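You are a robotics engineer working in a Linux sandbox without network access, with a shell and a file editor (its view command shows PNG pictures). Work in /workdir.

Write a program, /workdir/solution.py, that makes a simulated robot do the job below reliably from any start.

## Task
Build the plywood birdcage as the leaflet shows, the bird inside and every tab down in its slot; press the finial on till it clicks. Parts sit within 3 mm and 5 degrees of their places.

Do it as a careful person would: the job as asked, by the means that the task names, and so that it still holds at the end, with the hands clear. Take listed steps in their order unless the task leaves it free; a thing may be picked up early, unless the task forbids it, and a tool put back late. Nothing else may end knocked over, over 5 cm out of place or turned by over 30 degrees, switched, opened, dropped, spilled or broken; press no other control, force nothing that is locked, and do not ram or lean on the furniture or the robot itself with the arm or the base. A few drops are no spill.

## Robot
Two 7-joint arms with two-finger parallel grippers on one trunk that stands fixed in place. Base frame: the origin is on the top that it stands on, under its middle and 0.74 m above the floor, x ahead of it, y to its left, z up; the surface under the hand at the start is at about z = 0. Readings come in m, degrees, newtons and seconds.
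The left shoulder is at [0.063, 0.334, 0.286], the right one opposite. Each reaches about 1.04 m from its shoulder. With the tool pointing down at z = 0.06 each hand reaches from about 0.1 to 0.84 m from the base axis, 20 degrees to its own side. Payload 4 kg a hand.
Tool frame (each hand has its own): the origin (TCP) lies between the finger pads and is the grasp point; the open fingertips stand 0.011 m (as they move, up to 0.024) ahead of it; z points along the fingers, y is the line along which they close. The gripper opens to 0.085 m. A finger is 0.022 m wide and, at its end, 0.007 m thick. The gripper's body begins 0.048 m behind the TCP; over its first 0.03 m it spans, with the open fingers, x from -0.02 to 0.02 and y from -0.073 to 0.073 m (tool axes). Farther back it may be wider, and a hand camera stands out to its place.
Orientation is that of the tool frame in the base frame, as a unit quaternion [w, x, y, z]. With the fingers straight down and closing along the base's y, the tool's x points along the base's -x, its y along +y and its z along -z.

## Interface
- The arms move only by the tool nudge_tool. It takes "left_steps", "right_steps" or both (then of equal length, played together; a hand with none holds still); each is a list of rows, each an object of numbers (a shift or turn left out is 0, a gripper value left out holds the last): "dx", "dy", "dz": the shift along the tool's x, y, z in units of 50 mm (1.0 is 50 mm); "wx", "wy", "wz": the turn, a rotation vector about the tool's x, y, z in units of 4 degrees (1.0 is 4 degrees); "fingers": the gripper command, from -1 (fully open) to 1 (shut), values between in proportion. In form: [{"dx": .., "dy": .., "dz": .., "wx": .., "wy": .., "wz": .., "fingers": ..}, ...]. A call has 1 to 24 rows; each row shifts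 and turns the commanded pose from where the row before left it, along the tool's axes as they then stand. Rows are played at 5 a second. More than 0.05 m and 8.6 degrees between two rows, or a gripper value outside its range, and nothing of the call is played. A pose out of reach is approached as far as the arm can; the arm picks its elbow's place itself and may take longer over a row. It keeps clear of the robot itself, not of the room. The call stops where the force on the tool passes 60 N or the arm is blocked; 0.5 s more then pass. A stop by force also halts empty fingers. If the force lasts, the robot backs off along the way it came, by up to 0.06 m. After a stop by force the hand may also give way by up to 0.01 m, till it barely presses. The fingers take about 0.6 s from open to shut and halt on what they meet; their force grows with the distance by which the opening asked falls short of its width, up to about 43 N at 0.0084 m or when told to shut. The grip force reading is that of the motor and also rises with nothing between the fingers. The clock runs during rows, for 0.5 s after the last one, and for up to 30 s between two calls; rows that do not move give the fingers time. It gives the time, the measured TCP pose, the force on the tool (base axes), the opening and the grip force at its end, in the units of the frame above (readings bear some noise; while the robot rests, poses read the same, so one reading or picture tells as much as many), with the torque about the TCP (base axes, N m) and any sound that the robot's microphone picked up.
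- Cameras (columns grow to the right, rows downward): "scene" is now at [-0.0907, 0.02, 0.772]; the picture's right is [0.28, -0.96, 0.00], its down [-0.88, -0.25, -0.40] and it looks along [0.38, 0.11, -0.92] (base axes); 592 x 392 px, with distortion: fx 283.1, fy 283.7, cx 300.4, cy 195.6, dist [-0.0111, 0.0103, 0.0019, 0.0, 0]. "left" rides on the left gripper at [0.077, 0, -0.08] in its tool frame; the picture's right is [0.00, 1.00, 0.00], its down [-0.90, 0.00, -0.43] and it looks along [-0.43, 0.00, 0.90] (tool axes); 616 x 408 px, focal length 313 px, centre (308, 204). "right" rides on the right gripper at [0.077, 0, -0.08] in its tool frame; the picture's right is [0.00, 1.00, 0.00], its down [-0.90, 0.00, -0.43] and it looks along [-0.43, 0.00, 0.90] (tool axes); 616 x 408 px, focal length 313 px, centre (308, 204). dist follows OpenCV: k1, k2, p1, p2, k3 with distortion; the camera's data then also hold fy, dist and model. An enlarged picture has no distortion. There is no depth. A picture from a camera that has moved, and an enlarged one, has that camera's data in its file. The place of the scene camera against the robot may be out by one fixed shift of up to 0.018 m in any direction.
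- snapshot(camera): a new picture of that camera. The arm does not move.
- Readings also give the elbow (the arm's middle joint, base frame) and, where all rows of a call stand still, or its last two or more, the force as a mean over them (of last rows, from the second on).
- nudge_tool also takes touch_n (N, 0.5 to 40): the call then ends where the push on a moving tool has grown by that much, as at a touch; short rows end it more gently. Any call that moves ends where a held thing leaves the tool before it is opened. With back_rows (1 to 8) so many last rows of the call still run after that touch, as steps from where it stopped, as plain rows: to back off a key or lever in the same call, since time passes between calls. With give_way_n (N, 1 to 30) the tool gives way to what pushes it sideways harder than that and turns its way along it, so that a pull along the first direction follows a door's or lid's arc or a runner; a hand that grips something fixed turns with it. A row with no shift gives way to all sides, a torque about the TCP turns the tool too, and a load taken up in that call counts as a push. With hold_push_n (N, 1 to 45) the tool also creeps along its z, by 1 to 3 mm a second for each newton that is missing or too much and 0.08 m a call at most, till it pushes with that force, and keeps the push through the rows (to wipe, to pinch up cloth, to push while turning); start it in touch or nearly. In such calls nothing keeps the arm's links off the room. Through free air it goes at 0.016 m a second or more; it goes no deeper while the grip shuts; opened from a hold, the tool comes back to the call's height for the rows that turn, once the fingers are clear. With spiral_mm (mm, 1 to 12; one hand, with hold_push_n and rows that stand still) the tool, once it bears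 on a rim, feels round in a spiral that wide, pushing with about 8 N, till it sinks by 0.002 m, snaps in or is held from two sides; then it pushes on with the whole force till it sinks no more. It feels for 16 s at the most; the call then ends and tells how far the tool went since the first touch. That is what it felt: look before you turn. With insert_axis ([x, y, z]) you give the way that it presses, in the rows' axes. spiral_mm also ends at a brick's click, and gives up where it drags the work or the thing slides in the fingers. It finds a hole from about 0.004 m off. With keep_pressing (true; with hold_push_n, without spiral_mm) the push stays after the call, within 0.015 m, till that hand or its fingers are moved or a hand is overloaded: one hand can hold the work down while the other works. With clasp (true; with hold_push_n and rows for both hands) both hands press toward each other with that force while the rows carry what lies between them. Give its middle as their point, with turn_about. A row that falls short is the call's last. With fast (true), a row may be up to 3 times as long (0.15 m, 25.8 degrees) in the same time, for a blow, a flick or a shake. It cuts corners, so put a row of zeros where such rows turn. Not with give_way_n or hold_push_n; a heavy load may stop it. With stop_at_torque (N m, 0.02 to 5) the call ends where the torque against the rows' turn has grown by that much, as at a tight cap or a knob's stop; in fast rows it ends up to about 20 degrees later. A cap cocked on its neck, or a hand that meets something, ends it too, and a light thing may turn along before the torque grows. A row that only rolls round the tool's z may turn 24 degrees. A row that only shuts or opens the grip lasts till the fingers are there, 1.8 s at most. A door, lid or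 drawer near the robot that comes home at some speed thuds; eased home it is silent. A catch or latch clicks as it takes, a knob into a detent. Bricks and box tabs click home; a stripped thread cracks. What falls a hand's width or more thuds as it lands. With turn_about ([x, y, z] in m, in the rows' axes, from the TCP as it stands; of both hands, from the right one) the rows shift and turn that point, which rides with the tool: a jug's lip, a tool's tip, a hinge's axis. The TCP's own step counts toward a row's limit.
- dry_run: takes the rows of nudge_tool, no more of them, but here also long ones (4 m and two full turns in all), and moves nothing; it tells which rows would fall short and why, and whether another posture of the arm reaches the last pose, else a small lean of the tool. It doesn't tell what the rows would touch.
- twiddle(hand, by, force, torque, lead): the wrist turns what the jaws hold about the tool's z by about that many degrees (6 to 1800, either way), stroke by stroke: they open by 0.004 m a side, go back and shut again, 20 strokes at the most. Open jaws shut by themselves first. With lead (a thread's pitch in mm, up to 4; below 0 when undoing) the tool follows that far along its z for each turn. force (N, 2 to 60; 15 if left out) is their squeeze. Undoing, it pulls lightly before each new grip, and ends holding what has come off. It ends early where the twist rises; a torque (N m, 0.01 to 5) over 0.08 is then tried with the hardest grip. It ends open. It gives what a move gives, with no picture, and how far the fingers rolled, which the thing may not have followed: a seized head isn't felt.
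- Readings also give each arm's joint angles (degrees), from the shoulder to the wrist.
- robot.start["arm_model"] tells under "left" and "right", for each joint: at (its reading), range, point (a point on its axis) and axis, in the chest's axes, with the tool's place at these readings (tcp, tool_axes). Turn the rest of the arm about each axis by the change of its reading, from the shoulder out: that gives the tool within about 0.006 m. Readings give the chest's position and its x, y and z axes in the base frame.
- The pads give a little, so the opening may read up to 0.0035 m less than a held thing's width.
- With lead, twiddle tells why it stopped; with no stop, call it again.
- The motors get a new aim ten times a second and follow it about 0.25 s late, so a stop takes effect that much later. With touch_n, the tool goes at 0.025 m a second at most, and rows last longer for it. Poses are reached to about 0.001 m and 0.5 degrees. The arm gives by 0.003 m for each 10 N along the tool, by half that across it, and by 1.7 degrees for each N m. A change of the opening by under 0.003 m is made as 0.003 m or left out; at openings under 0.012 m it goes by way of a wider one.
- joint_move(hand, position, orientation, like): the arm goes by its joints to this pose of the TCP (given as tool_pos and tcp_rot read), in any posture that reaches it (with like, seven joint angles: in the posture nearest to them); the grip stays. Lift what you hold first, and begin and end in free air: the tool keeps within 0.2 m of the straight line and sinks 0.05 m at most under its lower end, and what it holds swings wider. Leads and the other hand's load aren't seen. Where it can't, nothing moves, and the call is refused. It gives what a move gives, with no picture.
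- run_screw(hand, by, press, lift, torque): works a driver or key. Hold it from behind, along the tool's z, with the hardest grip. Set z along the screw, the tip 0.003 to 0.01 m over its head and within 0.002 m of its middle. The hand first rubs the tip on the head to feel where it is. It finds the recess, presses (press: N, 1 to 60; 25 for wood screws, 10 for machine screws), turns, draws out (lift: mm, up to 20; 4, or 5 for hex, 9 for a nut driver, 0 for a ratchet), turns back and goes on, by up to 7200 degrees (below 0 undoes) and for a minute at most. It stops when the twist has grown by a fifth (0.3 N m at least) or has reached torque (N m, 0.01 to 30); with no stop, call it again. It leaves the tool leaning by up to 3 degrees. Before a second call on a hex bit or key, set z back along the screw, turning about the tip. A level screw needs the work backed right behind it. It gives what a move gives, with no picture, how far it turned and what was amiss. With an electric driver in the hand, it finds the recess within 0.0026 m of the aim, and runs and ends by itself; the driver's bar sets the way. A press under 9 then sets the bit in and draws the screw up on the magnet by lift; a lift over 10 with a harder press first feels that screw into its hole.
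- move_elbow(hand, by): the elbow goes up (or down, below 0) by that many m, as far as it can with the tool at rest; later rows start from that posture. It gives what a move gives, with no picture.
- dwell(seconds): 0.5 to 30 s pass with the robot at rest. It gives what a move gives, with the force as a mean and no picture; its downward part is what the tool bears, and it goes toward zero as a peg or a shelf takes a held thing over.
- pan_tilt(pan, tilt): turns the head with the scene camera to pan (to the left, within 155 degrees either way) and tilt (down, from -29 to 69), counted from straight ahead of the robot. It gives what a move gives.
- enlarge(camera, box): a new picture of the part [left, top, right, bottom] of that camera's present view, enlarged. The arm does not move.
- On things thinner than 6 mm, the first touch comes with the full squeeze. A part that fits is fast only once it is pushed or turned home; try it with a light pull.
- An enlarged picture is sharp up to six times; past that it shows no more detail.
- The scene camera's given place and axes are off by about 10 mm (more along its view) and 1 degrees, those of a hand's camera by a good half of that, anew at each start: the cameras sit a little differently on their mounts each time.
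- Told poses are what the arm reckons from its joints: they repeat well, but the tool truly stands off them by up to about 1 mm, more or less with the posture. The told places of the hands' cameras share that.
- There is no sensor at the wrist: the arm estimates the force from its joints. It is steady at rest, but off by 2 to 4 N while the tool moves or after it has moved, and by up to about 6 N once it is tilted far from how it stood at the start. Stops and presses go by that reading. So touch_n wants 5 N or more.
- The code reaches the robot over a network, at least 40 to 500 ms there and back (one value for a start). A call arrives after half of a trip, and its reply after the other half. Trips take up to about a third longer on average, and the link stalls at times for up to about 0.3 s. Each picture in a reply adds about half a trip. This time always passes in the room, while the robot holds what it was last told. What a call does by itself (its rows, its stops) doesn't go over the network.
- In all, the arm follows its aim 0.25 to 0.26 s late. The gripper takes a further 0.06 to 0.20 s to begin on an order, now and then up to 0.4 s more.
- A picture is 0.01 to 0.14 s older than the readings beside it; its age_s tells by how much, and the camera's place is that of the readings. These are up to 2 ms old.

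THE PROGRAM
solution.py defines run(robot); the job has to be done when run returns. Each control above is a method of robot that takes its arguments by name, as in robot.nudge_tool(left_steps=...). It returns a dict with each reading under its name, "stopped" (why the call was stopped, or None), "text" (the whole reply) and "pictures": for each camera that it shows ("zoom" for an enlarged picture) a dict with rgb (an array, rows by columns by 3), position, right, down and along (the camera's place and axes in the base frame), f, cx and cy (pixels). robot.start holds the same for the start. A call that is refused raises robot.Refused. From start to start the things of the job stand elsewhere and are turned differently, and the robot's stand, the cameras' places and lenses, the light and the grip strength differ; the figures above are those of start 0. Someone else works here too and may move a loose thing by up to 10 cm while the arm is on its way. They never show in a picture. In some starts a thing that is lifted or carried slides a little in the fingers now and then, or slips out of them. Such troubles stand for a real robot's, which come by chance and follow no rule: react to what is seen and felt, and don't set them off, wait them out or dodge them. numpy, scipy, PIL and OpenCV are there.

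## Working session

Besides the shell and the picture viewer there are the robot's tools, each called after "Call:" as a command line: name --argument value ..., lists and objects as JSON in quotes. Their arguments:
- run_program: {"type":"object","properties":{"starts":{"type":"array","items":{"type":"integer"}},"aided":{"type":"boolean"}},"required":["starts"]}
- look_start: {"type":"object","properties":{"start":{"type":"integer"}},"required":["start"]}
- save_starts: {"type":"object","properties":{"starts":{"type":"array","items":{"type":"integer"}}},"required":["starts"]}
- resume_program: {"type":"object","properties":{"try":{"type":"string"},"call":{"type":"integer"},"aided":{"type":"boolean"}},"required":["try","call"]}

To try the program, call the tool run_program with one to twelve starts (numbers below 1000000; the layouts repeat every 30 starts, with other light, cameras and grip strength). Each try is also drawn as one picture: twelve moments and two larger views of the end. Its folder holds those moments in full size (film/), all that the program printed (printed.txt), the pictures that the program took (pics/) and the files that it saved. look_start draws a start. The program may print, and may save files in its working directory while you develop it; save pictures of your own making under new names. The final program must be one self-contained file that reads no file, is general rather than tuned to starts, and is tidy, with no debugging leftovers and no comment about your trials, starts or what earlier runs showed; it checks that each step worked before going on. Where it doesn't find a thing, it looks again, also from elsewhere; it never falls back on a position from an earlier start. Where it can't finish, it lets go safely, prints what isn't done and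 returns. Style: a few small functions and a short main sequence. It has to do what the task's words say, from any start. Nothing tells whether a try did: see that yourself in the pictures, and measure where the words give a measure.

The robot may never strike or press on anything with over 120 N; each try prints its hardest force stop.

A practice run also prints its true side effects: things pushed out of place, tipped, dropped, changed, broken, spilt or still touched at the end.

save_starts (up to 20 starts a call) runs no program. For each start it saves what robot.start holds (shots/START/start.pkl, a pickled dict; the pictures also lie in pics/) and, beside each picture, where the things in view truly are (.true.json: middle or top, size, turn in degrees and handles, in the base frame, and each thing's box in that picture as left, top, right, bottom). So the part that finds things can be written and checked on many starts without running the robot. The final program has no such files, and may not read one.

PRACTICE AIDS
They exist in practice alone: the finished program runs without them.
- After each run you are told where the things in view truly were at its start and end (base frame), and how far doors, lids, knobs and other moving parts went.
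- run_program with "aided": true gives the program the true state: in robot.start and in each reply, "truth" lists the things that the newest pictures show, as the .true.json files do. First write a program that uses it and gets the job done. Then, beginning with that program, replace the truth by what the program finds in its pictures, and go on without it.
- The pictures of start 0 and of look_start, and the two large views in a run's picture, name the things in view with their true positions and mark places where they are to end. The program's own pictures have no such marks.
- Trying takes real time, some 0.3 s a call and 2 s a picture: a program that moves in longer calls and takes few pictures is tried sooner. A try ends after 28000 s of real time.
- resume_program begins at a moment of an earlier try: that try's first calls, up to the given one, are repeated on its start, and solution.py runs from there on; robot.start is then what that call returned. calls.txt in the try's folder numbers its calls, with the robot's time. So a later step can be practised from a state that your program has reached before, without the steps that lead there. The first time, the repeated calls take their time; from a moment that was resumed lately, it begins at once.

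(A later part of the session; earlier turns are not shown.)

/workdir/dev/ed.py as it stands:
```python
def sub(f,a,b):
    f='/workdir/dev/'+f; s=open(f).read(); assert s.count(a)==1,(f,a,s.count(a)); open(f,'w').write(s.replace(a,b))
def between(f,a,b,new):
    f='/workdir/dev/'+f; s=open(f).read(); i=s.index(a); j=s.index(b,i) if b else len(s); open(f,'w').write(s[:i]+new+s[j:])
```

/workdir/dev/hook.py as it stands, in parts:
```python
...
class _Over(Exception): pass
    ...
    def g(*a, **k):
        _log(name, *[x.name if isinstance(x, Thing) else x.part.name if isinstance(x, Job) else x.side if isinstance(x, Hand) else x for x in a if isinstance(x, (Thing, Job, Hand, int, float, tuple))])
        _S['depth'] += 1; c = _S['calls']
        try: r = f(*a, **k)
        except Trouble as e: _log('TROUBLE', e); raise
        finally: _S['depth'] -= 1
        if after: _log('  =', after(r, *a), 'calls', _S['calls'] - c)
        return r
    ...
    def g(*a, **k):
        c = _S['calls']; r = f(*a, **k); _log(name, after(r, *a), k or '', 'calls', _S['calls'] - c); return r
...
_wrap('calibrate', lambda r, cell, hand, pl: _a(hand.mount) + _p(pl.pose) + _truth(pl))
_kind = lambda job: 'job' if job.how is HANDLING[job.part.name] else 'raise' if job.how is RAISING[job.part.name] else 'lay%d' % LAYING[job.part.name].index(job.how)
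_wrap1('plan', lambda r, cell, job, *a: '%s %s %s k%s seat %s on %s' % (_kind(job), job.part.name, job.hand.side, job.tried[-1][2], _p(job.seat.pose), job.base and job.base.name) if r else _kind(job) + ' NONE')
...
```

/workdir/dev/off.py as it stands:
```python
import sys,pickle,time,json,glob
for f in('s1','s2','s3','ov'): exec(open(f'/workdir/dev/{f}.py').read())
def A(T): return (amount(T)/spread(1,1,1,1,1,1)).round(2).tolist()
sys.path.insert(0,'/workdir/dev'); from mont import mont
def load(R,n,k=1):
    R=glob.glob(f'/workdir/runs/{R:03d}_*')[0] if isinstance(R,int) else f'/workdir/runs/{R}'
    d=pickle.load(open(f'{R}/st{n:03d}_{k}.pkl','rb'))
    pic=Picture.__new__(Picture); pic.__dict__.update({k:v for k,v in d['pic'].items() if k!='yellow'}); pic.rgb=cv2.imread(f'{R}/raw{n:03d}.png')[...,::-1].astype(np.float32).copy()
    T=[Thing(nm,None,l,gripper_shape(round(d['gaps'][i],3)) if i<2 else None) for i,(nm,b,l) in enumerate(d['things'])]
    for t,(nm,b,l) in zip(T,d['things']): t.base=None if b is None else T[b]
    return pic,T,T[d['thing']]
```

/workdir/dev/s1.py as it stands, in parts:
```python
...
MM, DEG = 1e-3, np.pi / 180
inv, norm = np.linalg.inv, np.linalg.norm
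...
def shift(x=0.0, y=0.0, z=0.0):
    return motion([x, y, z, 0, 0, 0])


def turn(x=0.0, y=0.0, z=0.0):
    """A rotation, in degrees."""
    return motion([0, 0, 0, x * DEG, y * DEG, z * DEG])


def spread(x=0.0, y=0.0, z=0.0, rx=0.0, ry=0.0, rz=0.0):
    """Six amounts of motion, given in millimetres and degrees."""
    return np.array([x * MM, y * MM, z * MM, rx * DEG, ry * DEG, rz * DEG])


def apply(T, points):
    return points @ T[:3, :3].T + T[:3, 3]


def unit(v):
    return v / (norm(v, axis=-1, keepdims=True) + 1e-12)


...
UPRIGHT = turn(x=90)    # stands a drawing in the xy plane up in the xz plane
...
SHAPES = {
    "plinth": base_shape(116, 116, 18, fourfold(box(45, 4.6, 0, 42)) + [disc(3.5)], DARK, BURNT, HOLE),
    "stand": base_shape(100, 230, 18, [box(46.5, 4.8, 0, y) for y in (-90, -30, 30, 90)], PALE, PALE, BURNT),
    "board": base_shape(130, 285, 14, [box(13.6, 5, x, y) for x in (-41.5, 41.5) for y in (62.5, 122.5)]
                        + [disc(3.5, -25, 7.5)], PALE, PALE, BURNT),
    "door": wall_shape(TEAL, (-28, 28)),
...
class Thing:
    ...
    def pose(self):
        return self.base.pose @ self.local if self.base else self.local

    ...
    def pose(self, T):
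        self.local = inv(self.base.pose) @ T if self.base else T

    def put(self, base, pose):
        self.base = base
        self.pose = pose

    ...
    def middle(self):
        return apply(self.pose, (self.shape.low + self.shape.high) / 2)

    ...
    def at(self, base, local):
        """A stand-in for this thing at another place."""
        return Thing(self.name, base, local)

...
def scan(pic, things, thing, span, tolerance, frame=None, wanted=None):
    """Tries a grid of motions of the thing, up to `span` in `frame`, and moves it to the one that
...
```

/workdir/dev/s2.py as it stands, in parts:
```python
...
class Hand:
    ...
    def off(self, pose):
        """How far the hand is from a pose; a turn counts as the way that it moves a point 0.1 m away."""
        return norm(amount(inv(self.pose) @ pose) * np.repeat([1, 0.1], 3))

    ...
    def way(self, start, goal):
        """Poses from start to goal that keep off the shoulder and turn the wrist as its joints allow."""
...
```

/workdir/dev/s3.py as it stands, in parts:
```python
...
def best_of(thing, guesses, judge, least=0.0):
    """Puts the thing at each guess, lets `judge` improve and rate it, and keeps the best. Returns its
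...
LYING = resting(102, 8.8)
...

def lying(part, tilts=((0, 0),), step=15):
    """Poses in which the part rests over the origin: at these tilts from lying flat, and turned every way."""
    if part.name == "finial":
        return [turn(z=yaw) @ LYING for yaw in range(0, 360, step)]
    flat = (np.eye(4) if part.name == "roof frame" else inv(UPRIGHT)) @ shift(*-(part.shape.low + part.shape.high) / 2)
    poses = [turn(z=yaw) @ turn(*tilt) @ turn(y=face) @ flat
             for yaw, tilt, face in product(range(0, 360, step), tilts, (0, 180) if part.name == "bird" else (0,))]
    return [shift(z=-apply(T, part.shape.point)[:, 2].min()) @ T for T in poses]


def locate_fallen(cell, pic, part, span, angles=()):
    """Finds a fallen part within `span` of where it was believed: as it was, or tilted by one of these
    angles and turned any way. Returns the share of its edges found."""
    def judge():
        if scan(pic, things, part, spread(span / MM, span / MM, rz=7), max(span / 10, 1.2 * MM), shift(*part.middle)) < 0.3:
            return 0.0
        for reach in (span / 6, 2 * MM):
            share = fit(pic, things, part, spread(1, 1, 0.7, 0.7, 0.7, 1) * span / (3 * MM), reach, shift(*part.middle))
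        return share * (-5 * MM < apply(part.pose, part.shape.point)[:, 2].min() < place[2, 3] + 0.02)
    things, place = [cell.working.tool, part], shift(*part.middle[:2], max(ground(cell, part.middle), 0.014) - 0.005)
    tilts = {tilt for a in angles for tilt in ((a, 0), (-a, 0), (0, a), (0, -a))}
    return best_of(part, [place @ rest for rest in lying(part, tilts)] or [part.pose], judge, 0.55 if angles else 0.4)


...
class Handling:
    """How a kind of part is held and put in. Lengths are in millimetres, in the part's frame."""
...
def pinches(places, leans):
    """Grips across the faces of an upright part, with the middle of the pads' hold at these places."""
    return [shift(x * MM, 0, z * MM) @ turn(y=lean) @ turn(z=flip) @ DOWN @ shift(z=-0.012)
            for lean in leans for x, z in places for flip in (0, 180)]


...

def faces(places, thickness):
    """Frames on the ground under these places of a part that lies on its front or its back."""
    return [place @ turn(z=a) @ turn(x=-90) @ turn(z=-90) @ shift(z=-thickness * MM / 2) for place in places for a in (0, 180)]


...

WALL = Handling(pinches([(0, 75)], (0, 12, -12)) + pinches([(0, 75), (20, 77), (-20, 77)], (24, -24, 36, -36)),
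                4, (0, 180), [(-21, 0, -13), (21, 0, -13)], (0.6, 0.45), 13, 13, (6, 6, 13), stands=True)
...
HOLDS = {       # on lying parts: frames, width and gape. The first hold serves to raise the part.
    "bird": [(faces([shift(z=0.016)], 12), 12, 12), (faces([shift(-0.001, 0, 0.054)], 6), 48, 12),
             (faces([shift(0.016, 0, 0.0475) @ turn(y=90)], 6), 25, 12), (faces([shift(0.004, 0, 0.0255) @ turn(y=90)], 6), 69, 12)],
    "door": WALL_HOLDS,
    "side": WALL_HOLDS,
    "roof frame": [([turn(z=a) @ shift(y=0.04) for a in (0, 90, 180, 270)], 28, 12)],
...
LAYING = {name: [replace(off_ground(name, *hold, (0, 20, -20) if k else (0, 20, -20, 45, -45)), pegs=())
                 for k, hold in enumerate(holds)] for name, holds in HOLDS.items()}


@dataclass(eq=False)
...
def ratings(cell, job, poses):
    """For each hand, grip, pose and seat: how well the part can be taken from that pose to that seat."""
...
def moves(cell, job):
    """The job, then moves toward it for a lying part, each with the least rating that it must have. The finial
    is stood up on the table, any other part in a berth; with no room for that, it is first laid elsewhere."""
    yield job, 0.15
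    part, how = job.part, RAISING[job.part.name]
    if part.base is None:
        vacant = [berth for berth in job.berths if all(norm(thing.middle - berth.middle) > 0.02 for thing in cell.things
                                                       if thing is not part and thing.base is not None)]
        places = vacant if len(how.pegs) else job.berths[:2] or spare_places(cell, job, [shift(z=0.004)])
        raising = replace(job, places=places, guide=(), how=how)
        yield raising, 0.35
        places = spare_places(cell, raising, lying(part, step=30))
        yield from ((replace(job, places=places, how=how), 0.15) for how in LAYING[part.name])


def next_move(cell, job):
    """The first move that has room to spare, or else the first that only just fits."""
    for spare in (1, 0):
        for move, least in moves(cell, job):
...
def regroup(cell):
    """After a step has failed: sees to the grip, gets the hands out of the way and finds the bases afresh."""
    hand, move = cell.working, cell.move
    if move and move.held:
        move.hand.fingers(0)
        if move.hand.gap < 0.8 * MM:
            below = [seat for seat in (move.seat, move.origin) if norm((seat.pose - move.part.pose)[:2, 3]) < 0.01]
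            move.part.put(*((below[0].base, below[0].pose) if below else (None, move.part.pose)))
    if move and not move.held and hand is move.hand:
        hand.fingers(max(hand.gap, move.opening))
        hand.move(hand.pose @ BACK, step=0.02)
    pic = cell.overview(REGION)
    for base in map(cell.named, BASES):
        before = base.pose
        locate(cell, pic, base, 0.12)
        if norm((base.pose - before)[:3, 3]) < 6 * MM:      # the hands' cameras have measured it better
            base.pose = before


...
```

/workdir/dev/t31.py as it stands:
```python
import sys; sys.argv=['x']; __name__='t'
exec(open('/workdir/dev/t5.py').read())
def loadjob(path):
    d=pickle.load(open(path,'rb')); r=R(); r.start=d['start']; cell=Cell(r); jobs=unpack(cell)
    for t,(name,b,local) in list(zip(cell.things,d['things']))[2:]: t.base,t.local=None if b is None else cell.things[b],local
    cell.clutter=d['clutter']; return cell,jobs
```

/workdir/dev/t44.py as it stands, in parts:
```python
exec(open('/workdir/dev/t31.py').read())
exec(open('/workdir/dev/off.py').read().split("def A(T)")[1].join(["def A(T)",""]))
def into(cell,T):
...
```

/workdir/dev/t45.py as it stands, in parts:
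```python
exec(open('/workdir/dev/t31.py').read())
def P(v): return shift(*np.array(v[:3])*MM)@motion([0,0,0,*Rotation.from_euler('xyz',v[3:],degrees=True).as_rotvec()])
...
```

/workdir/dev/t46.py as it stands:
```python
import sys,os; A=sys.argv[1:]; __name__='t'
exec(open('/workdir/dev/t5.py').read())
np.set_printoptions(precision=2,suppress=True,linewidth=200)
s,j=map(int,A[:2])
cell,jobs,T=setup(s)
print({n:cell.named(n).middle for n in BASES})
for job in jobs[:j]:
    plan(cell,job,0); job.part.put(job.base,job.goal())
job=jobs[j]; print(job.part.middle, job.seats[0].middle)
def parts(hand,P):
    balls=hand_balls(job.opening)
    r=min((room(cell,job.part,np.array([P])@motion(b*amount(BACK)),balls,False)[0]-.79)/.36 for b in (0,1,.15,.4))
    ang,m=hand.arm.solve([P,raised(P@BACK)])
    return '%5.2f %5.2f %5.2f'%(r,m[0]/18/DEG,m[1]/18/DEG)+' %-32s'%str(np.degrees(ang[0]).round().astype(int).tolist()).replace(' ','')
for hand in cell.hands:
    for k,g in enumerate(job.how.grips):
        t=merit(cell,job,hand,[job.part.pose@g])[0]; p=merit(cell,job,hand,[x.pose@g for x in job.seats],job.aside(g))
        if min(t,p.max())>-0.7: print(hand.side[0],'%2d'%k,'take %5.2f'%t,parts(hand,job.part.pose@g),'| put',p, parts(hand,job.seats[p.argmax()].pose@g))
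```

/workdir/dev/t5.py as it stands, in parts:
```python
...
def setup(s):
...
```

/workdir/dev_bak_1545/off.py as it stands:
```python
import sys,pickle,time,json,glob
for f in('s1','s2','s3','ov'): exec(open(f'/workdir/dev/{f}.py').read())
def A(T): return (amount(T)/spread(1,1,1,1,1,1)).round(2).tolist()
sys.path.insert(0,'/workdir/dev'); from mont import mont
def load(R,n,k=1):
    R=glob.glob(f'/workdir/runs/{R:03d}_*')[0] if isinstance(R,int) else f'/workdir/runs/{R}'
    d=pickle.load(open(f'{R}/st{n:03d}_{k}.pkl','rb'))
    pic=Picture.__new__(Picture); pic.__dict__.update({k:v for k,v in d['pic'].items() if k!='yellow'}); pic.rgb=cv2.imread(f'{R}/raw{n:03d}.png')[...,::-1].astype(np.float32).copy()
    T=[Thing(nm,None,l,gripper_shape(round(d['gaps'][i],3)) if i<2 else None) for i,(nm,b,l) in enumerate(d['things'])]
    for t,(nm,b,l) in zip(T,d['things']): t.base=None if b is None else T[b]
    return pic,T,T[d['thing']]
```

```bash
cd /workdir; sed -i 's/if min(t,p.max())>-0.7: print/if 1: print/' dev/t46.py; python3 dev/t46.py 3 1
```

```text
{'board': array([ 0.23, -0.2 ,  0.01]), 'stand': array([0.24, 0.24, 0.01]), 'plinth': array([0.27, 0.01, 0.01])}
[0.16 0.27 0.06] [0.23 0.03 0.06]
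l  0 take -2.63 -2.63 -0.74  0.64 [31,0,0,158,0,22,-102]           | put [0.55 0.55]  6.86  0.55  1.39 [60,23,0,122,0,35,-125]         
l  1 take -2.63 -2.63 -0.74  0.64 [31,0,0,158,0,22,78]             | put [0.55 0.55]  6.86  0.55  1.39 [60,23,0,122,0,35,-125]         
l  2 take -1.64 -1.64 -0.55  0.75 [58,6,0,155,20,28,-147]          | put [0.87 0.34]  5.11  0.87  1.65 [68,28,0,115,12,46,-142]        
l  3 take -1.64 -1.64 -0.55  0.75 [58,6,0,155,20,28,33]            | put [0.87 0.34]  5.11  0.87  1.65 [68,28,0,115,12,46,38]          
l  4 take -3.28 -3.46 -0.76  0.62 [-2,3,0,159,-27,25,-44]          | put [0.34 0.87]  5.11  0.87  1.65 [68,28,0,115,12,46,38]          
l  5 take -3.28 -3.46 -0.76  0.62 [-2,3,0,159,-27,25,136]          | put [0.34 0.87]  5.11  0.87  1.65 [68,28,0,115,12,46,-142]        
l  6 take -0.77 -0.77 -0.26  0.92 [73,16,0,150,24,37,-165]         | put [1.   0.39]  4.77  1.21  1.68 [74,34,0,107,18,58,-152]        
l  7 take -0.44 -0.44 -0.26  0.92 [73,16,0,150,24,37,14]           | put [1.   0.39]  4.77  1.21  1.76 [74,34,0,107,18,58,28]          
l  8 take -0.48 -0.48 -0.10  1.03 [76,16,0,147,21,39,-165]         | put [1.   0.43]  4.77  1.27  1.62 [76,36,0,104,17,61,-152]        
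l  9 take -0.10  1.42 -0.10  1.03 [76,16,0,147,21,39,15]           | put [1.   0.43]  4.77  1.27  1.68 [76,36,0,104,17,61,28]          
l 10 take -1.99 -1.99 -0.40  0.82 [69,14,0,152,27,36,-165]         | put [1.   0.37]  4.78  1.16  1.75 [73,33,0,110,19,57,-151]        
l 11 take -1.99 -1.99 -0.40  0.82 [69,14,0,152,27,36,15]           | put [1.   0.37]  4.78  1.16  1.84 [73,33,0,110,19,57,29]          
l 12 take -3.49 -3.49 -0.61  0.68 [-24,13,0,156,-34,32,-15]        | put [0.39 1.  ]  4.77  1.21  1.76 [74,34,0,107,18,58,28]          
l 13 take -3.49 -3.49 -0.61  0.68 [-24,13,0,156,-34,32,165]        | put [0.39 1.  ]  4.77  1.21  1.68 [74,34,0,107,18,58,-152]        
l 14 take -3.11 -3.49 -0.72  0.61 [-19,12,0,158,-38,31,-16]        | put [0.37 1.  ]  4.78  1.16  1.84 [73,33,0,110,19,57,29]          
l 15 take -3.11 -3.49 -0.72  0.61 [-19,12,0,158,-38,31,164]        | put [0.37 1.  ]  4.78  1.16  1.75 [73,33,0,110,19,57,-151]        
l 16 take -3.10 -3.10 -0.47  0.77 [-29,14,0,153,-28,35,-15]        | put [0.43 1.  ]  4.77  1.27  1.68 [76,36,0,104,17,61,28]          
l 17 take -3.10 -3.10 -0.47  0.77 [-29,13,0,153,-28,35,165]        | put [0.43 1.  ]  4.77  1.27  1.62 [76,36,0,104,17,61,-152]        
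l 18 take -0.28 -0.30  0.09  0.85 [81,26,0,143,23,45,-173]         | put [1.   0.46]  4.19  1.00  1.14 [79,42,0,99,21,71,-157]         
l 19 take -0.30 -0.30  0.09  1.13 [81,26,0,143,23,45,7]            | put [1.   0.46]  4.19  1.55  1.14 [79,42,0,99,21,71,23]           
l 20 take -1.20 -1.20  0.15  0.78 [83,27,0,140,20,48,-172]         | put [1.   0.46]  3.03  1.00  1.03 [80,43,0,96,20,73,-157]         
l 21 take -1.20 -1.20  0.27  1.24 [83,27,0,140,20,48,8]            | put [1.   0.46]  3.03  1.61  1.03 [80,43,0,96,20,73,23]           
l 22 take -0.98 -0.98 -0.08  0.94 [78,25,0,146,26,43,-174]         | put [1.   0.48]  4.77  1.01  1.24 [78,41,0,102,23,69,-157]        
l 23 take -0.98 -0.98 -0.08  1.00 [78,25,0,146,26,43,6]            | put [1.   0.48]  4.77  1.49  1.24 [78,41,0,102,23,69,23]          
l 24 take -3.31 -3.31 -0.34  0.80 [-37,25,0,151,-32,39,-3]         | put [0.46 1.  ]  4.19  1.55  1.14 [79,42,0,99,21,71,23]           
l 25 take -3.31 -3.31 -0.34  0.80 [-37,25,0,151,-32,39,177]        | put [0.46 1.  ]  4.19  1.00  1.14 [79,42,0,99,21,71,-157]         
l 26 take -3.45 -3.48 -0.50  0.69 [-33,24,0,154,-36,37,-2]         | put [0.48 1.  ]  4.77  1.49  1.24 [78,41,0,102,23,69,23]          
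l 27 take -3.45 -3.48 -0.50  0.69 [-33,24,0,154,-36,37,178]        | put [0.48 1.  ]  4.77  1.01  1.24 [78,41,0,102,23,69,-157]        
l 28 take -2.45 -2.45 -0.17  0.93 [-40,25,0,148,-27,42,-5]         | put [0.46 1.  ]  3.03  1.61  1.03 [80,43,0,96,20,73,23]           
l 29 take -2.45 -2.45 -0.17  0.93 [-40,25,0,148,-27,42,175]        | put [0.46 1.  ]  3.03  1.00  1.03 [80,43,0,96,20,73,-157]         
r  0 take -2.63 -2.63 -0.01 -0.01 [81,51,0,66,0,64,-9]             | put [ 0.68 -0.25]  6.86  0.68  1.45 [65,28,0,112,0,40,0]            
r  1 take -2.63 -2.63 -0.01 -0.01 [80,51,0,66,0,64,171]            | put [-0.25  0.68]  6.86  0.68  1.45 [65,28,0,112,0,40,0]            
r  2 take -1.64 -1.64  0.75  0.91 [82,43,0,83,3,42,-13]            | put [ 0.15 -0.26]  5.11  0.15  1.01 [64,23,0,125,0,20,1]            
r  3 take -1.64 -1.64  0.44  0.37 [82,43,0,83,3,42,167]            | put [-0.25  1.  ]  6.91  1.17  1.88 [65,35,0,100,0,57,0]            
r  4 take -3.28 -3.46  0.02 -3.18 [80,61,0,43,-2,87,-8]            | put [ 1.   -0.25]  6.91  1.17  1.88 [65,35,0,100,0,57,0]            
r  5 take -3.28 -3.46  0.02 -3.18 [80,61,0,43,-2,87,172]           | put [-0.26  0.15]  5.11  0.15  1.01 [64,23,0,125,0,20,1]            
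r  6 take -0.77 -0.77  0.16  0.80 [83,39,0,98,14,21,-24]           | put [-23.18  -0.26]  6.93 -0.26 -0.26 [65,44,0,87,0,74,-180]          
r  7 take -0.44 -0.44  0.16  0.66 [83,39,0,98,14,21,156]           | put [-23.18   1.  ]  5.50  1.63  1.00 [65,44,0,87,0,74,0]             
r  8 take -0.48 -0.48  0.11  0.76 [84,37,0,102,16,19,-27]          | put [-23.18  -0.26]  7.57 -0.26 -0.26 [65,46,0,82,0,76,-180]          
r  9 take  0.11  1.42  0.11  0.71 [84,37,0,102,16,19,153]          | put [-23.18   0.87]  4.17  1.71  0.87 [65,46,0,82,0,76,0]             
r 10 take -1.99 -1.99  0.22  0.84 [83,40,0,94,12,23,-22]           | put [-3.18 -0.26]  6.74 -0.26 -0.26 [65,41,0,91,0,71,-180]          
r 11 take -1.99 -1.99  0.22  0.60 [83,40,0,94,12,23,158]           | put [-3.18  1.  ]  6.74  1.57  1.12 [65,41,0,91,0,71,0]             
r 12 take -3.49 -3.49 -3.18 -3.18 [79,101,0,6,-7,154,-13]          | put [  1.   -23.18]  5.50  1.63  1.00 [65,44,0,87,0,74,0]             
r 13 take -3.49 -3.49 -3.18 -3.18 [79,79,0,7,-3,118,171]           | put [ -0.26 -23.18]  6.93 -0.26 -0.26 [65,44,0,87,0,74,-180]          
r 14 take -3.11 -3.49  0.14 -3.18 [79,73,0,20,-3,110,-9]           | put [ 1.   -3.18]  6.74  1.57  1.12 [65,41,0,91,0,71,0]             
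r 15 take -3.11 -3.49  0.14 -3.18 [79,73,0,20,-3,110,171]          | put [-0.26 -3.18]  6.74 -0.26 -0.26 [65,41,0,91,0,71,-180]          
r 16 take -3.10 -3.10 -3.18 -3.18 [79,133,0,6,1,-156,-4]           | put [  0.87 -23.18]  4.17  1.71  0.87 [65,46,0,82,0,76,0]             
r 17 take -3.10 -3.10 -3.18 -3.18 [79,120,0,6,-38,-178,135]        | put [ -0.26 -23.18]  7.57 -0.26 -0.26 [65,46,0,82,0,76,-180]          
r 18 take -0.28 -0.30 -0.18  0.26 [85,37,0,111,111,9,-123]         | put [-20.27  -0.26]  6.76 -0.26 -0.26 [65,53,0,74,0,89,-180]          
r 19 take -0.30 -0.30 -0.18  0.26 [85,37,0,111,111,9,57]           | put [-20.24   0.07]  2.81  1.53  0.07 [65,53,0,74,0,89,0]             
r 20 take -1.20 -1.20 -0.14  0.24 [85,36,0,114,121,10,-133]        | put [-20.43  -0.26]  7.25 -0.26 -0.26 [65,55,0,68,0,93,-180]          
r 21 take -1.20 -1.20 -0.14  0.24 [85,36,0,114,121,10,47]          | put [-20.43  -0.13]  1.20  1.34 -0.13 [65,55,0,68,0,93,0]             
r 22 take -0.98 -0.98 -0.20  0.29 [84,39,0,107,95,8,-105]          | put [-20.27  -0.26]  6.32 -0.26 -0.26 [65,50,0,79,0,87,-180]          
r 23 take -0.98 -0.98 -0.20  0.29 [84,39,0,107,95,8,75]            | put [-20.24   0.24]  4.85  1.68  0.24 [65,50,0,79,0,87,0]             
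r 24 take -3.31 -3.31 -3.18 -3.18 [78,107,0,6,-75,178,-79]         | put [  0.07 -20.24]  2.81  1.53  0.07 [65,53,0,74,0,89,0]             
r 25 take -3.31 -3.31 -3.18 -3.18 [79,117,0,6,15,-169,-168]        | put [ -0.26 -20.27]  6.76 -0.26 -0.26 [65,53,0,74,0,89,-180]          
r 26 take -3.45 -3.48 -3.18 -3.18 [79,138,0,6,1,-143,-3]           | put [  0.24 -20.24]  4.85  1.68  0.24 [65,50,0,79,0,87,0]             
r 27 take -3.45 -3.48 -3.18 -3.18 [79,111,0,6,-57,178,119]         | put [ -0.26 -20.27]  6.32 -0.26 -0.26 [65,50,0,79,0,87,-180]          
r 28 take -2.45 -2.45 -3.18 -3.18 [78,157,0,6,1,-123,-4]           | put [ -0.13 -20.43]  1.20  1.34 -0.13 [65,55,0,68,0,93,0]             
r 29 take -2.45 -2.45 -3.18 -3.18 [78,131,0,6,-1,-153,176]         | put [ -0.26 -20.43]  7.25 -0.26 -0.26 [65,55,0,68,0,93,-180]          
```

```bash
cd /workdir; cat > dev/t47.py <<'EOF'
import sys,os; A=sys.argv[1:]; __name__='t'
exec(open('/workdir/dev/t5.py').read())
np.set_printoptions(precision=2,suppress=True,linewidth=200)
G=[(x,l) for x in (0,10,20,28) for l in (18,24,30,36)]
WALL.grips[:]=[g for x,l in G for g in pinches([(x,77)],(l,))+pinches([(-x,77)],(-l,))]
for s in map(int,A):
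  cell,jobs,T=setup(s)
  for j,job in enumerate(jobs[:5]):
    if j:
        t=ratings(cell,job,[job.part.pose]).reshape(2,len(G),-1).max(2)
        if t.max()<0.6: print(s,j,t.max().round(2)); print(np.c_[t[0].reshape(4,4),t[1].reshape(4,4)].clip(0))
    job.part.put(job.seats[0].base,job.seats[0].pose)
EOF
python3 dev/t47.py 3 21 13 6
```

```text
3 1 0.4
[[0.   0.   0.   0.   0.   0.   0.   0.  ]
 [0.   0.   0.   0.   0.   0.13 0.   0.  ]
 [0.   0.   0.08 0.   0.4  0.11 0.   0.  ]
 [0.   0.   0.   0.   0.38 0.09 0.   0.  ]]
3 2 0.47
[[0.   0.12 0.26 0.42 0.42 0.11 0.   0.  ]
 [0.05 0.18 0.33 0.37 0.39 0.08 0.   0.  ]
 [0.1  0.25 0.41 0.29 0.36 0.05 0.   0.  ]
 [0.15 0.3  0.47 0.22 0.34 0.03 0.   0.  ]]
21 1 0.34
[[0.   0.05 0.   0.   0.34 0.05 0.   0.  ]
 [0.   0.14 0.   0.   0.31 0.02 0.   0.  ]
 [0.02 0.13 0.   0.   0.28 0.   0.   0.  ]
 [0.08 0.   0.   0.   0.26 0.   0.   0.  ]]
13 1 0.4
[[0.   0.   0.   0.16 0.   0.   0.   0.  ]
 [0.   0.   0.07 0.24 0.   0.   0.   0.  ]
 [0.   0.   0.15 0.33 0.   0.   0.13 0.  ]
 [0.   0.04 0.21 0.4  0.   0.23 0.1  0.  ]]
6 1 0.43
[[0.   0.   0.   0.18 0.   0.   0.   0.  ]
 [0.   0.   0.08 0.27 0.   0.   0.   0.  ]
 [0.   0.   0.16 0.36 0.11 0.12 0.   0.  ]
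 [0.   0.04 0.23 0.43 0.12 0.03 0.   0.  ]]
6 2 0.54
[[0.03 0.17 0.32 0.48 0.54 0.24 0.   0.  ]
 [0.08 0.23 0.39 0.44 0.5  0.21 0.   0.  ]
 [0.14 0.3  0.47 0.36 0.47 0.18 0.   0.  ]
 [0.19 0.36 0.53 0.3  0.45 0.15 0.   0.  ]]
```

```bash
cd /workdir; cat > /tmp/e1.py <<'EOF'
exec(open('/workdir/dev/ed.py').read())
f='/workdir/dev/s3.py'
sub(f,'''def lying(part, tilts=((0, 0),), step=15):
    """Poses in which the part rests over the origin: at these tilts from lying flat, and turned every way."""
    if part.name == "finial":
        return [turn(z=yaw) @ LYING for yaw in range(0, 360, step)]
    flat = (np.eye(4) if part.name == "roof frame" else inv(UPRIGHT)) @ shift(*-(part.shape.low + part.shape.high) / 2)
    poses = [turn(z=yaw) @ turn(*tilt) @ turn(y=face) @ flat
             for yaw, tilt, face in product(range(0, 360, step), tilts, (0, 180) if part.name == "bird" else (0,))]
''','''def flat(name):
    """The pose in which a cut part lies flat with its middle at the origin."""
    return (np.eye(4) if name == "roof frame" else inv(UPRIGHT)) @ shift(*-(SHAPES[name].low + SHAPES[name].high) / 2)


def lying(part, angles=(0,), step=15):
    """Poses in which the part rests over the origin: tilted by these angles from lying flat, and turned every way."""
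    if part.name == "finial":
        return [turn(z=yaw) @ LYING for yaw in range(0, 360, step)]
    tilts = {tilt for a in angles for tilt in ((a, 0), (-a, 0), (0, a), (0, -a))}
    poses = [turn(z=yaw) @ turn(*tilt) @ turn(y=face) @ flat(part.name)
             for yaw, tilt, face in product(range(0, 360, step), tilts, (0, 180) if part.name == "bird" else (0,))]
''')
sub(f,'''    angles and turned any way. Returns the share of its edges found."""
    def judge():
        if scan(pic, things, part, spread(span / MM, span / MM, rz=7), max(span / 10, 1.2 * MM), shift(*part.middle)) < 0.3:
            return 0.0
''','''    angles and turned any way. Returns the share of its edges found."""
    def edge_on():      # then any straight line would pass for the part
        return bool(angles) and abs(unit(apply(flat(part.name) @ inv(part.pose), pic.pose[:3, 3]))[2]) < 0.2

    def judge():
        tolerance = max(span / 10, 1.2 * MM)
        if edge_on() or scan(pic, things, part, spread(span / MM, span / MM, rz=7), tolerance, shift(*part.middle)) < 0.3:
            return 0.0
''')
sub(f,'''        return share * (-5 * MM < apply(part.pose, part.shape.point)[:, 2].min() < place[2, 3] + 0.02)
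''','''        return share * (-5 * MM < apply(part.pose, part.shape.point)[:, 2].min() < place[2, 3] + 0.02) * (not edge_on())
''')
sub(f,'''    tilts = {tilt for a in angles for tilt in ((a, 0), (-a, 0), (0, a), (0, -a))}
    return best_of(part, [place @ rest for rest in lying(part, tilts)] or [part.pose], judge, 0.55 if angles else 0.4)
''','''    return best_of(part, [place @ rest for rest in lying(part, angles)] or [part.pose], judge, 0.55 if angles else 0.4)
''')
sub(f,"(24, -24, 36, -36)),","(18, -18, 24, -24, 36, -36)),")
sub(f,"< 6 * MM:      # the hands' cameras have measured it better","< 15 * MM:     # the hands' cameras have measured it better")
EOF
python3 /tmp/e1.py
cat > dev/t48.py <<'EOF'
import sys; A=sys.argv[1:]
exec(open('/workdir/dev/t31.py').read())
exec(open('/workdir/dev/off.py').read().split("def A(T)")[1].join(["def A_(T)",""]))
def into(cell,T):
    for t,u in zip(cell.things[2:],T[2:]): t.base=None if u.base is None else cell.things[T.index(u.base)]; t.local=u.local
def E(T): return np.r_[T[:3,3]*1000,Rotation.from_matrix(T[:3,:3]).as_euler('xyz',degrees=True)].round(1).tolist()
RUN='044_start317'
cell,jobs=loadjob(f'runs/{RUN}/job3.pkl'); part=jobs[3].part
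for n in map(int,A):
    pic,T,th=load(RUN,n,1); cell.working.tool.pose=T[0].pose; cell.working.tool.shape=T[0].shape; part.put(None,th.pose); m=part.middle
    t0=time.time(); r=locate_fallen(cell,pic,part,0.03,(38,55,70,85))
    v=unit(apply(flat('side')@inv(shift(.3470,.12161,.04262)@turn(z=82.8)@turn(y=-77.95)@turn(x=-3.82)),pic.pose[:3,3]))[2]
    print(n,m.round(3),'%.2f'%r,part.middle.round(3),E(part.pose),'true facing %.2f'%v,round(time.time()-t0),flush=True)
EOF
(python3 dev/t48.py 232 236 240 244 271 275 277 > /tmp/a.txt 2>&1 &) ; python3 dev/t48.py 281 305 309 334 338 342 344; sleep 20; cat /tmp/a.txt
```

```text
Traceback (most recent call last):
  File "/workdir/dev/t48.py", line 12, in <module>
    v=unit(apply(flat('side')@inv(shift(.3470,.12161,.04262)@turn(z=82.8)@turn(y=-77.95)@turn(x=-3.82)),pic.pose[:3,3]))[2]
                 ^^^^
NameError: name 'flat' is not defined. Did you mean: 'float'?Traceback (most recent call last):
  File "/tmp/e1.py", line 3, in <module>
    sub(f,'''def lying(part, tilts=((0, 0),), step=15):
    ~~~^^^^^^^^^^^^^^^^^^^^^^^^^^^^^^^^^^^^^^^^^^^^^^^^
        """Poses in which the part rests over the origin: at these tilts from lying flat, and turned every way."""
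        ^^^^^^^^^^^^^^^^^^^^^^^^^^^^^^^^^^^^^^^^^^^^^^^^^^^^^^^^^^^^^^^^^^^^^^^^^^^^^^^^^^^^^^^^^^^^^^^^^^^^^^^^^^
    ...<16 lines>...
                 for yaw, tilt, face in product(range(0, 360, step), tilts, (0, 180) if part.name == "bird" else (0,))]
                 ^^^^^^^^^^^^^^^^^^^^^^^^^^^^^^^^^^^^^^^^^^^^^^^^^^^^^^^^^^^^^^^^^^^^^^^^^^^^^^^^^^^^^^^^^^^^^^^^^^^^^^
    ''')
    ^^^^
  File "<string>", line 2, in sub
FileNotFoundError: [Errno 2] No such file or directory: '/workdir/dev//workdir/dev/s3.py'
Traceback (most recent call last):
  File "/workdir/dev/t48.py", line 12, in <module>
    v=unit(apply(flat('side')@inv(shift(.3470,.12161,.04262)@turn(z=82.8)@turn(y=-77.95)@turn(x=-3.82)),pic.pose[:3,3]))[2]
                 ^^^^
NameError: name 'flat' is not defined. Did you mean: 'float'?
```

```bash
cd /workdir; cat dev/ed.py; sed -i "s#f='/workdir/dev/s3.py'#f='s3.py'#" /tmp/e1.py; python3 /tmp/e1.py && { (python3 dev/t48.py 232 236 240 244 271 275 277 > /tmp/a.txt 2>&1 &) ; python3 dev/t48.py 281 305 309 334 338 342 344; sleep 20; cat /tmp/a.txt; }
```

```text
def sub(f,a,b):
    f='/workdir/dev/'+f; s=open(f).read(); assert s.count(a)==1,(f,a,s.count(a)); open(f,'w').write(s.replace(a,b))
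def between(f,a,b,new):
    f='/workdir/dev/'+f; s=open(f).read(); i=s.index(a); j=s.index(b,i) if b else len(s); open(f,'w').write(s[:i]+new+s[j:])
281 [0.329 0.143 0.039] 0.00 [0.329 0.143 0.039] [328.9, 100.7, 39.3, -90.0, -38.0, -0.0] true facing 0.25 28
305 [0.36  0.09  0.035] 0.63 [0.338 0.087 0.044] [349.1, 127.1, 42.8, -47.9, -87.3, 122.7] true facing 0.36 35
309 [0.33  0.05  0.035] 0.87 [0.339 0.081 0.052] [347.2, 121.8, 43.0, -4.5, -78.1, 83.6] true facing 0.25 34
334 [0.35  0.08  0.035] 0.65 [0.336 0.078 0.046] [346.7, 118.2, 44.0, -38.2, -86.9, 113.8] true facing 0.33 30
338 [0.38  0.12  0.035] 0.00 [0.38  0.12  0.035] [380.0, 78.0, 34.6, -90.0, -38.0, -0.0] true facing 0.41 29
342 [0.4   0.07  0.035] 0.00 [0.4   0.07  0.035] [400.0, 28.0, 34.6, -90.0, -38.0, -0.0] true facing 0.47 28
344 [0.339 0.081 0.035] 0.61 [0.335 0.085 0.036] [323.5, 44.8, 35.0, -53.0, 87.3, 21.3] true facing 0.30 35
232 [0.36  0.08  0.035] 0.68 [0.34  0.078 0.056] [349.2, 118.4, 50.5, -7.6, -83.0, 84.7] true facing 0.36 32
236 [0.36  0.13  0.039] 0.60 [0.348 0.097 0.065] [357.1, 138.1, 58.5, 2.0, -81.3, 75.6] true facing 0.35 29
240 [0.31  0.08  0.035] 0.82 [0.339 0.081 0.052] [347.2, 121.1, 43.3, -4.4, -78.0, 83.4] true facing 0.21 31
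244 [0.359 0.162 0.039] 0.00 [0.359 0.162 0.039] [358.9, 119.5, 39.3, -90.0, -38.0, -0.0] true facing 0.33 25
271 [0.35  0.09  0.035] 0.69 [0.338 0.086 0.043] [348.2, 126.7, 41.0, -32.5, -86.4, 108.2] true facing 0.33 33
275 [0.38  0.05  0.035] 0.00 [0.38  0.05  0.035] [380.0, 8.0, 34.6, -90.0, -38.0, -0.0] true facing 0.42 29
277 [0.4   0.1   0.035] 0.00 [0.4   0.1   0.035] [400.0, 58.0, 34.6, -90.0, -38.0, -0.0] true facing 0.47 28
```

```bash
cd /workdir; cat dev/main.py; cat dev/mkx.sh; ls dev/x*.py; tail -n 40 $(ls -t dev/x*.py | head -1)
```

```text
def run(robot):
    if RESUME:
        cell, jobs, first = _load(robot, RESUME)
    else:
        _S['start'] = robot.start
        cell, first = Cell(robot), 0
        jobs = unpack(cell)
        survey(cell)
    try:
        if not RESUME:
            _save(cell, jobs, -1)
        if not RESUME or first < 0:
            ready_finial(cell, jobs[-1])
            if first <= k < LAST:
                _save(cell, jobs, k)
                persist(cell, put_in, job)
        print('ALL DONE', cell.clicked)
    except Trouble as e:
        print('FAILED', job.part.name, e)
    except _Over:
        return print('OVER TIME')
    _S['limit'] = 1e9
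    with suppress(Trouble): persist(cell, withdraw, attempts=3)
#!/bin/bash
cd /workdir; cat dev/s1.py dev/s2.py dev/s3.py dev/hook.py dev/$1.py > solution.py; echo "RESUME = '/workdir/$2'" >> solution.py; python3 -m py_compile solution.py
dev/x1.py
dev/x2.py
dev/x20.py
dev/x3.py
dev/x30.py
dev/x4.py
dev/x5.py


def run(robot):
    _S['start'] = robot.start
    cell = Cell(robot)
    P = np.array([-50, 12, 0, 88, 0, 80, 0]) * DEG
    for h in cell.hands:
        h.swing(P); print(h.side, 'swing', _J(h), _p(h.pose))
    h = cell.hands[0]
    for x, y, yaw, lean in ((0.35, 0.0, 0, 0), (0.35, 0.0, 150, 0), (0.5, -0.1, -60, 0), (0.25, 0.1, 90, 0), (0.4, 0.05, 90, 40), (0.4, 0.05, -90, 40)):
        goal = shift(x, y, 0.28) @ turn(z=yaw) @ turn(y=lean) @ DOWN
        try: h.travel(goal)
        except Trouble as e: print(e)
        print('model', np.degrees(h.arm.solve([goal])[0][0]).round(), 'real', _J(h), cell.reply['left_elbow'], cell.reply['clock'])
        for by in (0.3,):
            try:
                b = h.pose
                r = cell.call('move_elbow', hand='left', by=by)
                print('   elbow', _J(h), r['left_elbow'], r['clock'], _a(inv(b) @ h.pose), r['stopped'], [l for l in r['text'].split('\n') if not l.startswith(('left', 'right', 'clock', 'chest', 'head'))])
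            except Trouble as e: print('   ', e)
        h.go(shift(z=-0.05) @ h.pose); h.go(shift(z=0.05) @ h.pose); print('   after', _J(h))
    h.travel(h.arm.forward(P[None])[0][0]); print(_J(h))
    r = cell.call('move_elbow', hand='left', by=0.3); print(_J(h))
    h.swing(P); print(_J(h))
```

```bash
cd /workdir; cat > /tmp/e2.py <<'EOF'
exec(open('/workdir/dev/ed.py').read())
f='s3.py'
sub(f,'''def faces(places, thickness):''','''def by_rim(name):
    """The handling of a cut part that stands on edge: it is pinched across its faces, from any side."""
    grips = []
    for frame in (inv(flat(name)) @ turn(z=a) for a in range(0, 360, 30)):
        points = apply(inv(frame), SHAPES[name].point)
        x, y, _ = points[(points[:, 0] - 0.3 * np.abs(points[:, 1])).argmax()]
        grips += [frame @ shift(x + 0.008, y) @ turn(y=-90) @ turn(z=flip) for flip in (90, -90)]
    return Handling(grips, 6 if name in ("bird", "roof frame") else 4)


def faces(places, thickness):''')
sub(f,'''                 for k, hold in enumerate(holds)] for name, holds in HOLDS.items()}
''','''                 for k, hold in enumerate(holds)] for name, holds in HOLDS.items()}
TOPPLING = {name: by_rim(name) for name in HOLDS if name != "finial"}
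''')
sub(f,'''    """The job, then moves toward it for a lying part, each with the least rating that it must have. The finial
    is stood up on the table, any other part in a berth; with no room for that, it is first laid elsewhere."""
''','''    """The job, then moves toward it for a loose part, each with the least rating that it must have. The finial
    is stood up on the table, any other part in a berth; with no room for that, it is first laid elsewhere.
    A part that stands on edge is put down there at a slant, and so comes to lie."""
''')
sub(f,'''        yield from ((replace(job, places=places, how=how), 0.15) for how in LAYING[part.name])
''','''        yield from ((replace(job, places=places, how=how), 0.15) for how in LAYING[part.name])
        if part.name in TOPPLING:
            spots = {tuple(place.middle[:2].round(3)) for place in places}
            places = [part.at(None, shift(*spot) @ rest) for spot in spots for rest in lying(part, [50], 90)]
            yield replace(job, places=places, how=TOPPLING[part.name]), 0.15
''')
sub('hook.py',"else 'lay%d' % LAYING","else 'topple' if job.how is TOPPLING.get(job.part.name) else 'lay%d' % LAYING")
EOF
python3 /tmp/e2.py
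cat > dev/t49.py <<'EOF'
import sys; A=sys.argv[1:]
exec(open('/workdir/dev/t31.py').read())
exec(open('/workdir/dev/off.py').read().split("def A(T)")[1].join(["def A_(T)",""]))
def E(T): return np.r_[T[:3,3]*1000,Rotation.from_matrix(T[:3,:3]).as_euler('xyz',degrees=True)].round(1).tolist()
def P(*v): return shift(*np.array(v[:3])*MM)@turn(z=v[5])@turn(y=v[4])@turn(x=v[3])
RUN='044_start317'
cell,jobs=loadjob(f'runs/{RUN}/job3.pkl'); job=jobs[3]; part=job.part
for v in ([349.1, 127.1, 42.8, -47.9, -87.3, 122.7],[346.7, 118.2, 44.0, -38.2, -86.9, 113.8],[323.5, 44.8, 35.0, -53.0, 87.3, 21.3],[349.2, 118.4, 50.5, -7.6, -83.0, 84.7],[357.1, 138.1, 58.5, 2.0, -81.3, 75.6]):
    pic,T,th=load(RUN,311,1); cell.working.tool.pose=T[0].pose; cell.working.tool.shape=T[0].shape; part.put(None,P(*v))
    r=locate_fallen(cell,pic,part,6*MM); print('%.2f'%r,part.middle.round(3),E(part.pose))
part.put(None,P(347.00,121.61,42.62,-3.82,-77.95,82.80))
t0=time.time(); m=next_move(cell,job); print(m.how is TOPPLING['side'],m.hand.side,m.tried[-1][2],E(part.pose@m.grip),E(m.seat.pose@m.grip),m.seat.middle,len(m.seats),time.time()-t0)
for n in TOPPLING: print(n,[ (g[:3,3]*1000).round().astype(int).tolist() for g in TOPPLING[n].grips[::2]])
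EOF
python3 dev/t49.py
```

```text
0.65 [0.339 0.085 0.047] [349.2, 125.7, 45.6, -33.5, -87.4, 109.0]
0.60 [0.337 0.078 0.048] [347.9, 118.8, 47.4, -45.6, -88.1, 120.9]
0.61 [0.336 0.086 0.038] [324.2, 45.8, 35.5, -30.1, 85.6, 43.1]
0.85 [0.339 0.081 0.051] [347.0, 121.6, 42.7, -3.8, -77.9, 82.8]
0.53 [0.348 0.099 0.065] [357.3, 140.0, 59.0, 1.3, -81.2, 76.4]
True left 3 [330.5, 40.9, 107.1, 179.2, -18.0, 79.3] [336.6, 355.9, 83.3, 120.8, 41.6, 41.9] [0.37       0.31       0.04341802] 48 5.70618200302124
bird [[31, 0, 53], [30, 0, 57], [19, 0, 66], [7, 0, 67], [-29, 0, 63], [-32, 0, 60], [-33, 0, 56], [-13, 0, -4], [-7, 0, -16], [-1, 0, -17], [7, 0, -16], [13, 0, -4]]
door [[47, 0, 42], [46, 0, 94], [31, 0, 103], [14, 0, 105], [-31, 0, 103], [-46, 0, 94], [-47, 0, 42], [-46, 0, -4], [-26, 0, -18], [0, 0, -21], [26, 0, -18], [46, 0, -4]]
side [[47, 0, 42], [46, 0, 94], [31, 0, 103], [14, 0, 105], [-31, 0, 103], [-46, 0, 94], [-47, 0, 42], [-46, 0, -4], [-26, 0, -18], [0, 0, -21], [26, 0, -18], [46, 0, -4]]
roof frame [[62, 0, 3], [61, 58, 3], [58, 61, 3], [0, 62, 3], [-58, 61, 3], [-61, 58, 3], [-62, 0, 3], [-61, -58, 3], [-58, -61, 3], [0, -62, 3], [58, -61, 3], [61, -58, 3]]
slotted arch [[55, 0, 16], [43, 0, 37], [19, 0, 53], [4, 0, 56], [-19, 0, 53], [-43, 0, 37], [-55, 0, 16], [-53, 0, -9], [-50, 0, -12], [-37, 0, -13], [50, 0, -12], [53, 0, -9]]
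spiked arch [[55, 0, 16], [43, 0, 37], [16, 0, 53], [1, 0, 65], [-16, 0, 53], [-43, 0, 37], [-55, 0, 16], [-57, 0, -4], [-50, 0, -12], [-37, 0, -13], [50, 0, -12], [57, 0, -4]]
```

```bash
cd /workdir; for d in runs/04[2-4]_*; do awk -v d=$d '/ search /{s=1} /plan /{s=0} s&&/best (side|door|bird|roof|slotted|spiked)/{ if ($0 !~ /\[0.00 0.00/) print d, $0}' $d/log.txt; done | sed 's/  */ /g' | cut -c1-150 | grep -v 317
```

```text
runs/043_start16 156 377 best door [0.94 0.94 0.94 0.94] moved 37.5 [247.38 193.78 1.96 -89.00 -0.25 36.22]
runs/043_start16 158 390 best door [0.91] moved 1.6 [247.68 193.87 3.53 -90.53 1.03 36.57]
runs/043_start16 186 471 best door [0.91 0.91 0.91 0.91] moved 11.6 [251.25 190.98 3.51 -90.06 -0.55 89.56]
runs/043_start16 188 483 best door [0.92] moved 2.0 [251.02 189.68 2.00 -89.74 0.02 89.96]
runs/043_start5 201 472 best bird [0.85 0.83 0.82 0.82] moved 55.9 [308.45 49.60 27.57 91.57 1.68 -37.50]
runs/043_start5 203 498 best bird [0.79] moved 2.5 [308.84 48.71 29.87 93.00 1.89 -37.52]
runs/043_start5 292 656 best bird [0.81 0.78 0.78 0.78] moved 57.1 [335.26 86.51 35.29 121.96 -4.81 130.44]
runs/043_start5 294 683 best bird [0.77] moved 0.7 [335.01 87.04 35.75 120.91 -3.91 130.15]
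runs/043_start5 319 774 best bird [0.88] moved 2.1 [269.87 -261.15 8.86 90.33 -1.23 119.32]
runs/044_start303 161 419 best bird [0.79 0.79 0.78 0.78] moved 59.6 [234.66 38.19 38.29 122.65 -5.09 -156.15]
runs/044_start303 163 445 best bird [0.84] moved 1.3 [233.62 38.48 39.04 123.33 -5.34 -156.43]
runs/044_start303 189 528 best bird [0.97 0.97 0.96 0.96] moved 19.5 [151.47 121.38 9.34 90.66 0.22 59.31]
runs/044_start303 191 556 best bird [0.95] moved 3.7 [151.23 122.45 5.86 88.20 -0.09 59.01]
runs/044_start303 268 712 best bird [0.84 0.84 0.84 0.84] moved 61.4 [272.72 14.59 30.83 94.93 1.27 -113.18]
runs/044_start303 270 739 best bird [0.70] moved 1.7 [271.04 14.88 30.56 95.54 1.39 -113.49]
runs/044_start303 294 812 best bird [1.00 0.99 0.98 0.98] moved 19.0 [146.58 71.58 8.74 89.14 -3.07 88.91]
runs/044_start303 296 840 best bird [0.93] moved 2.1 [144.87 71.21 7.57 92.03 -2.09 89.54]awk: fatal: cannot open file `runs/042_start1/log.txt' for reading: No such file or directory
```

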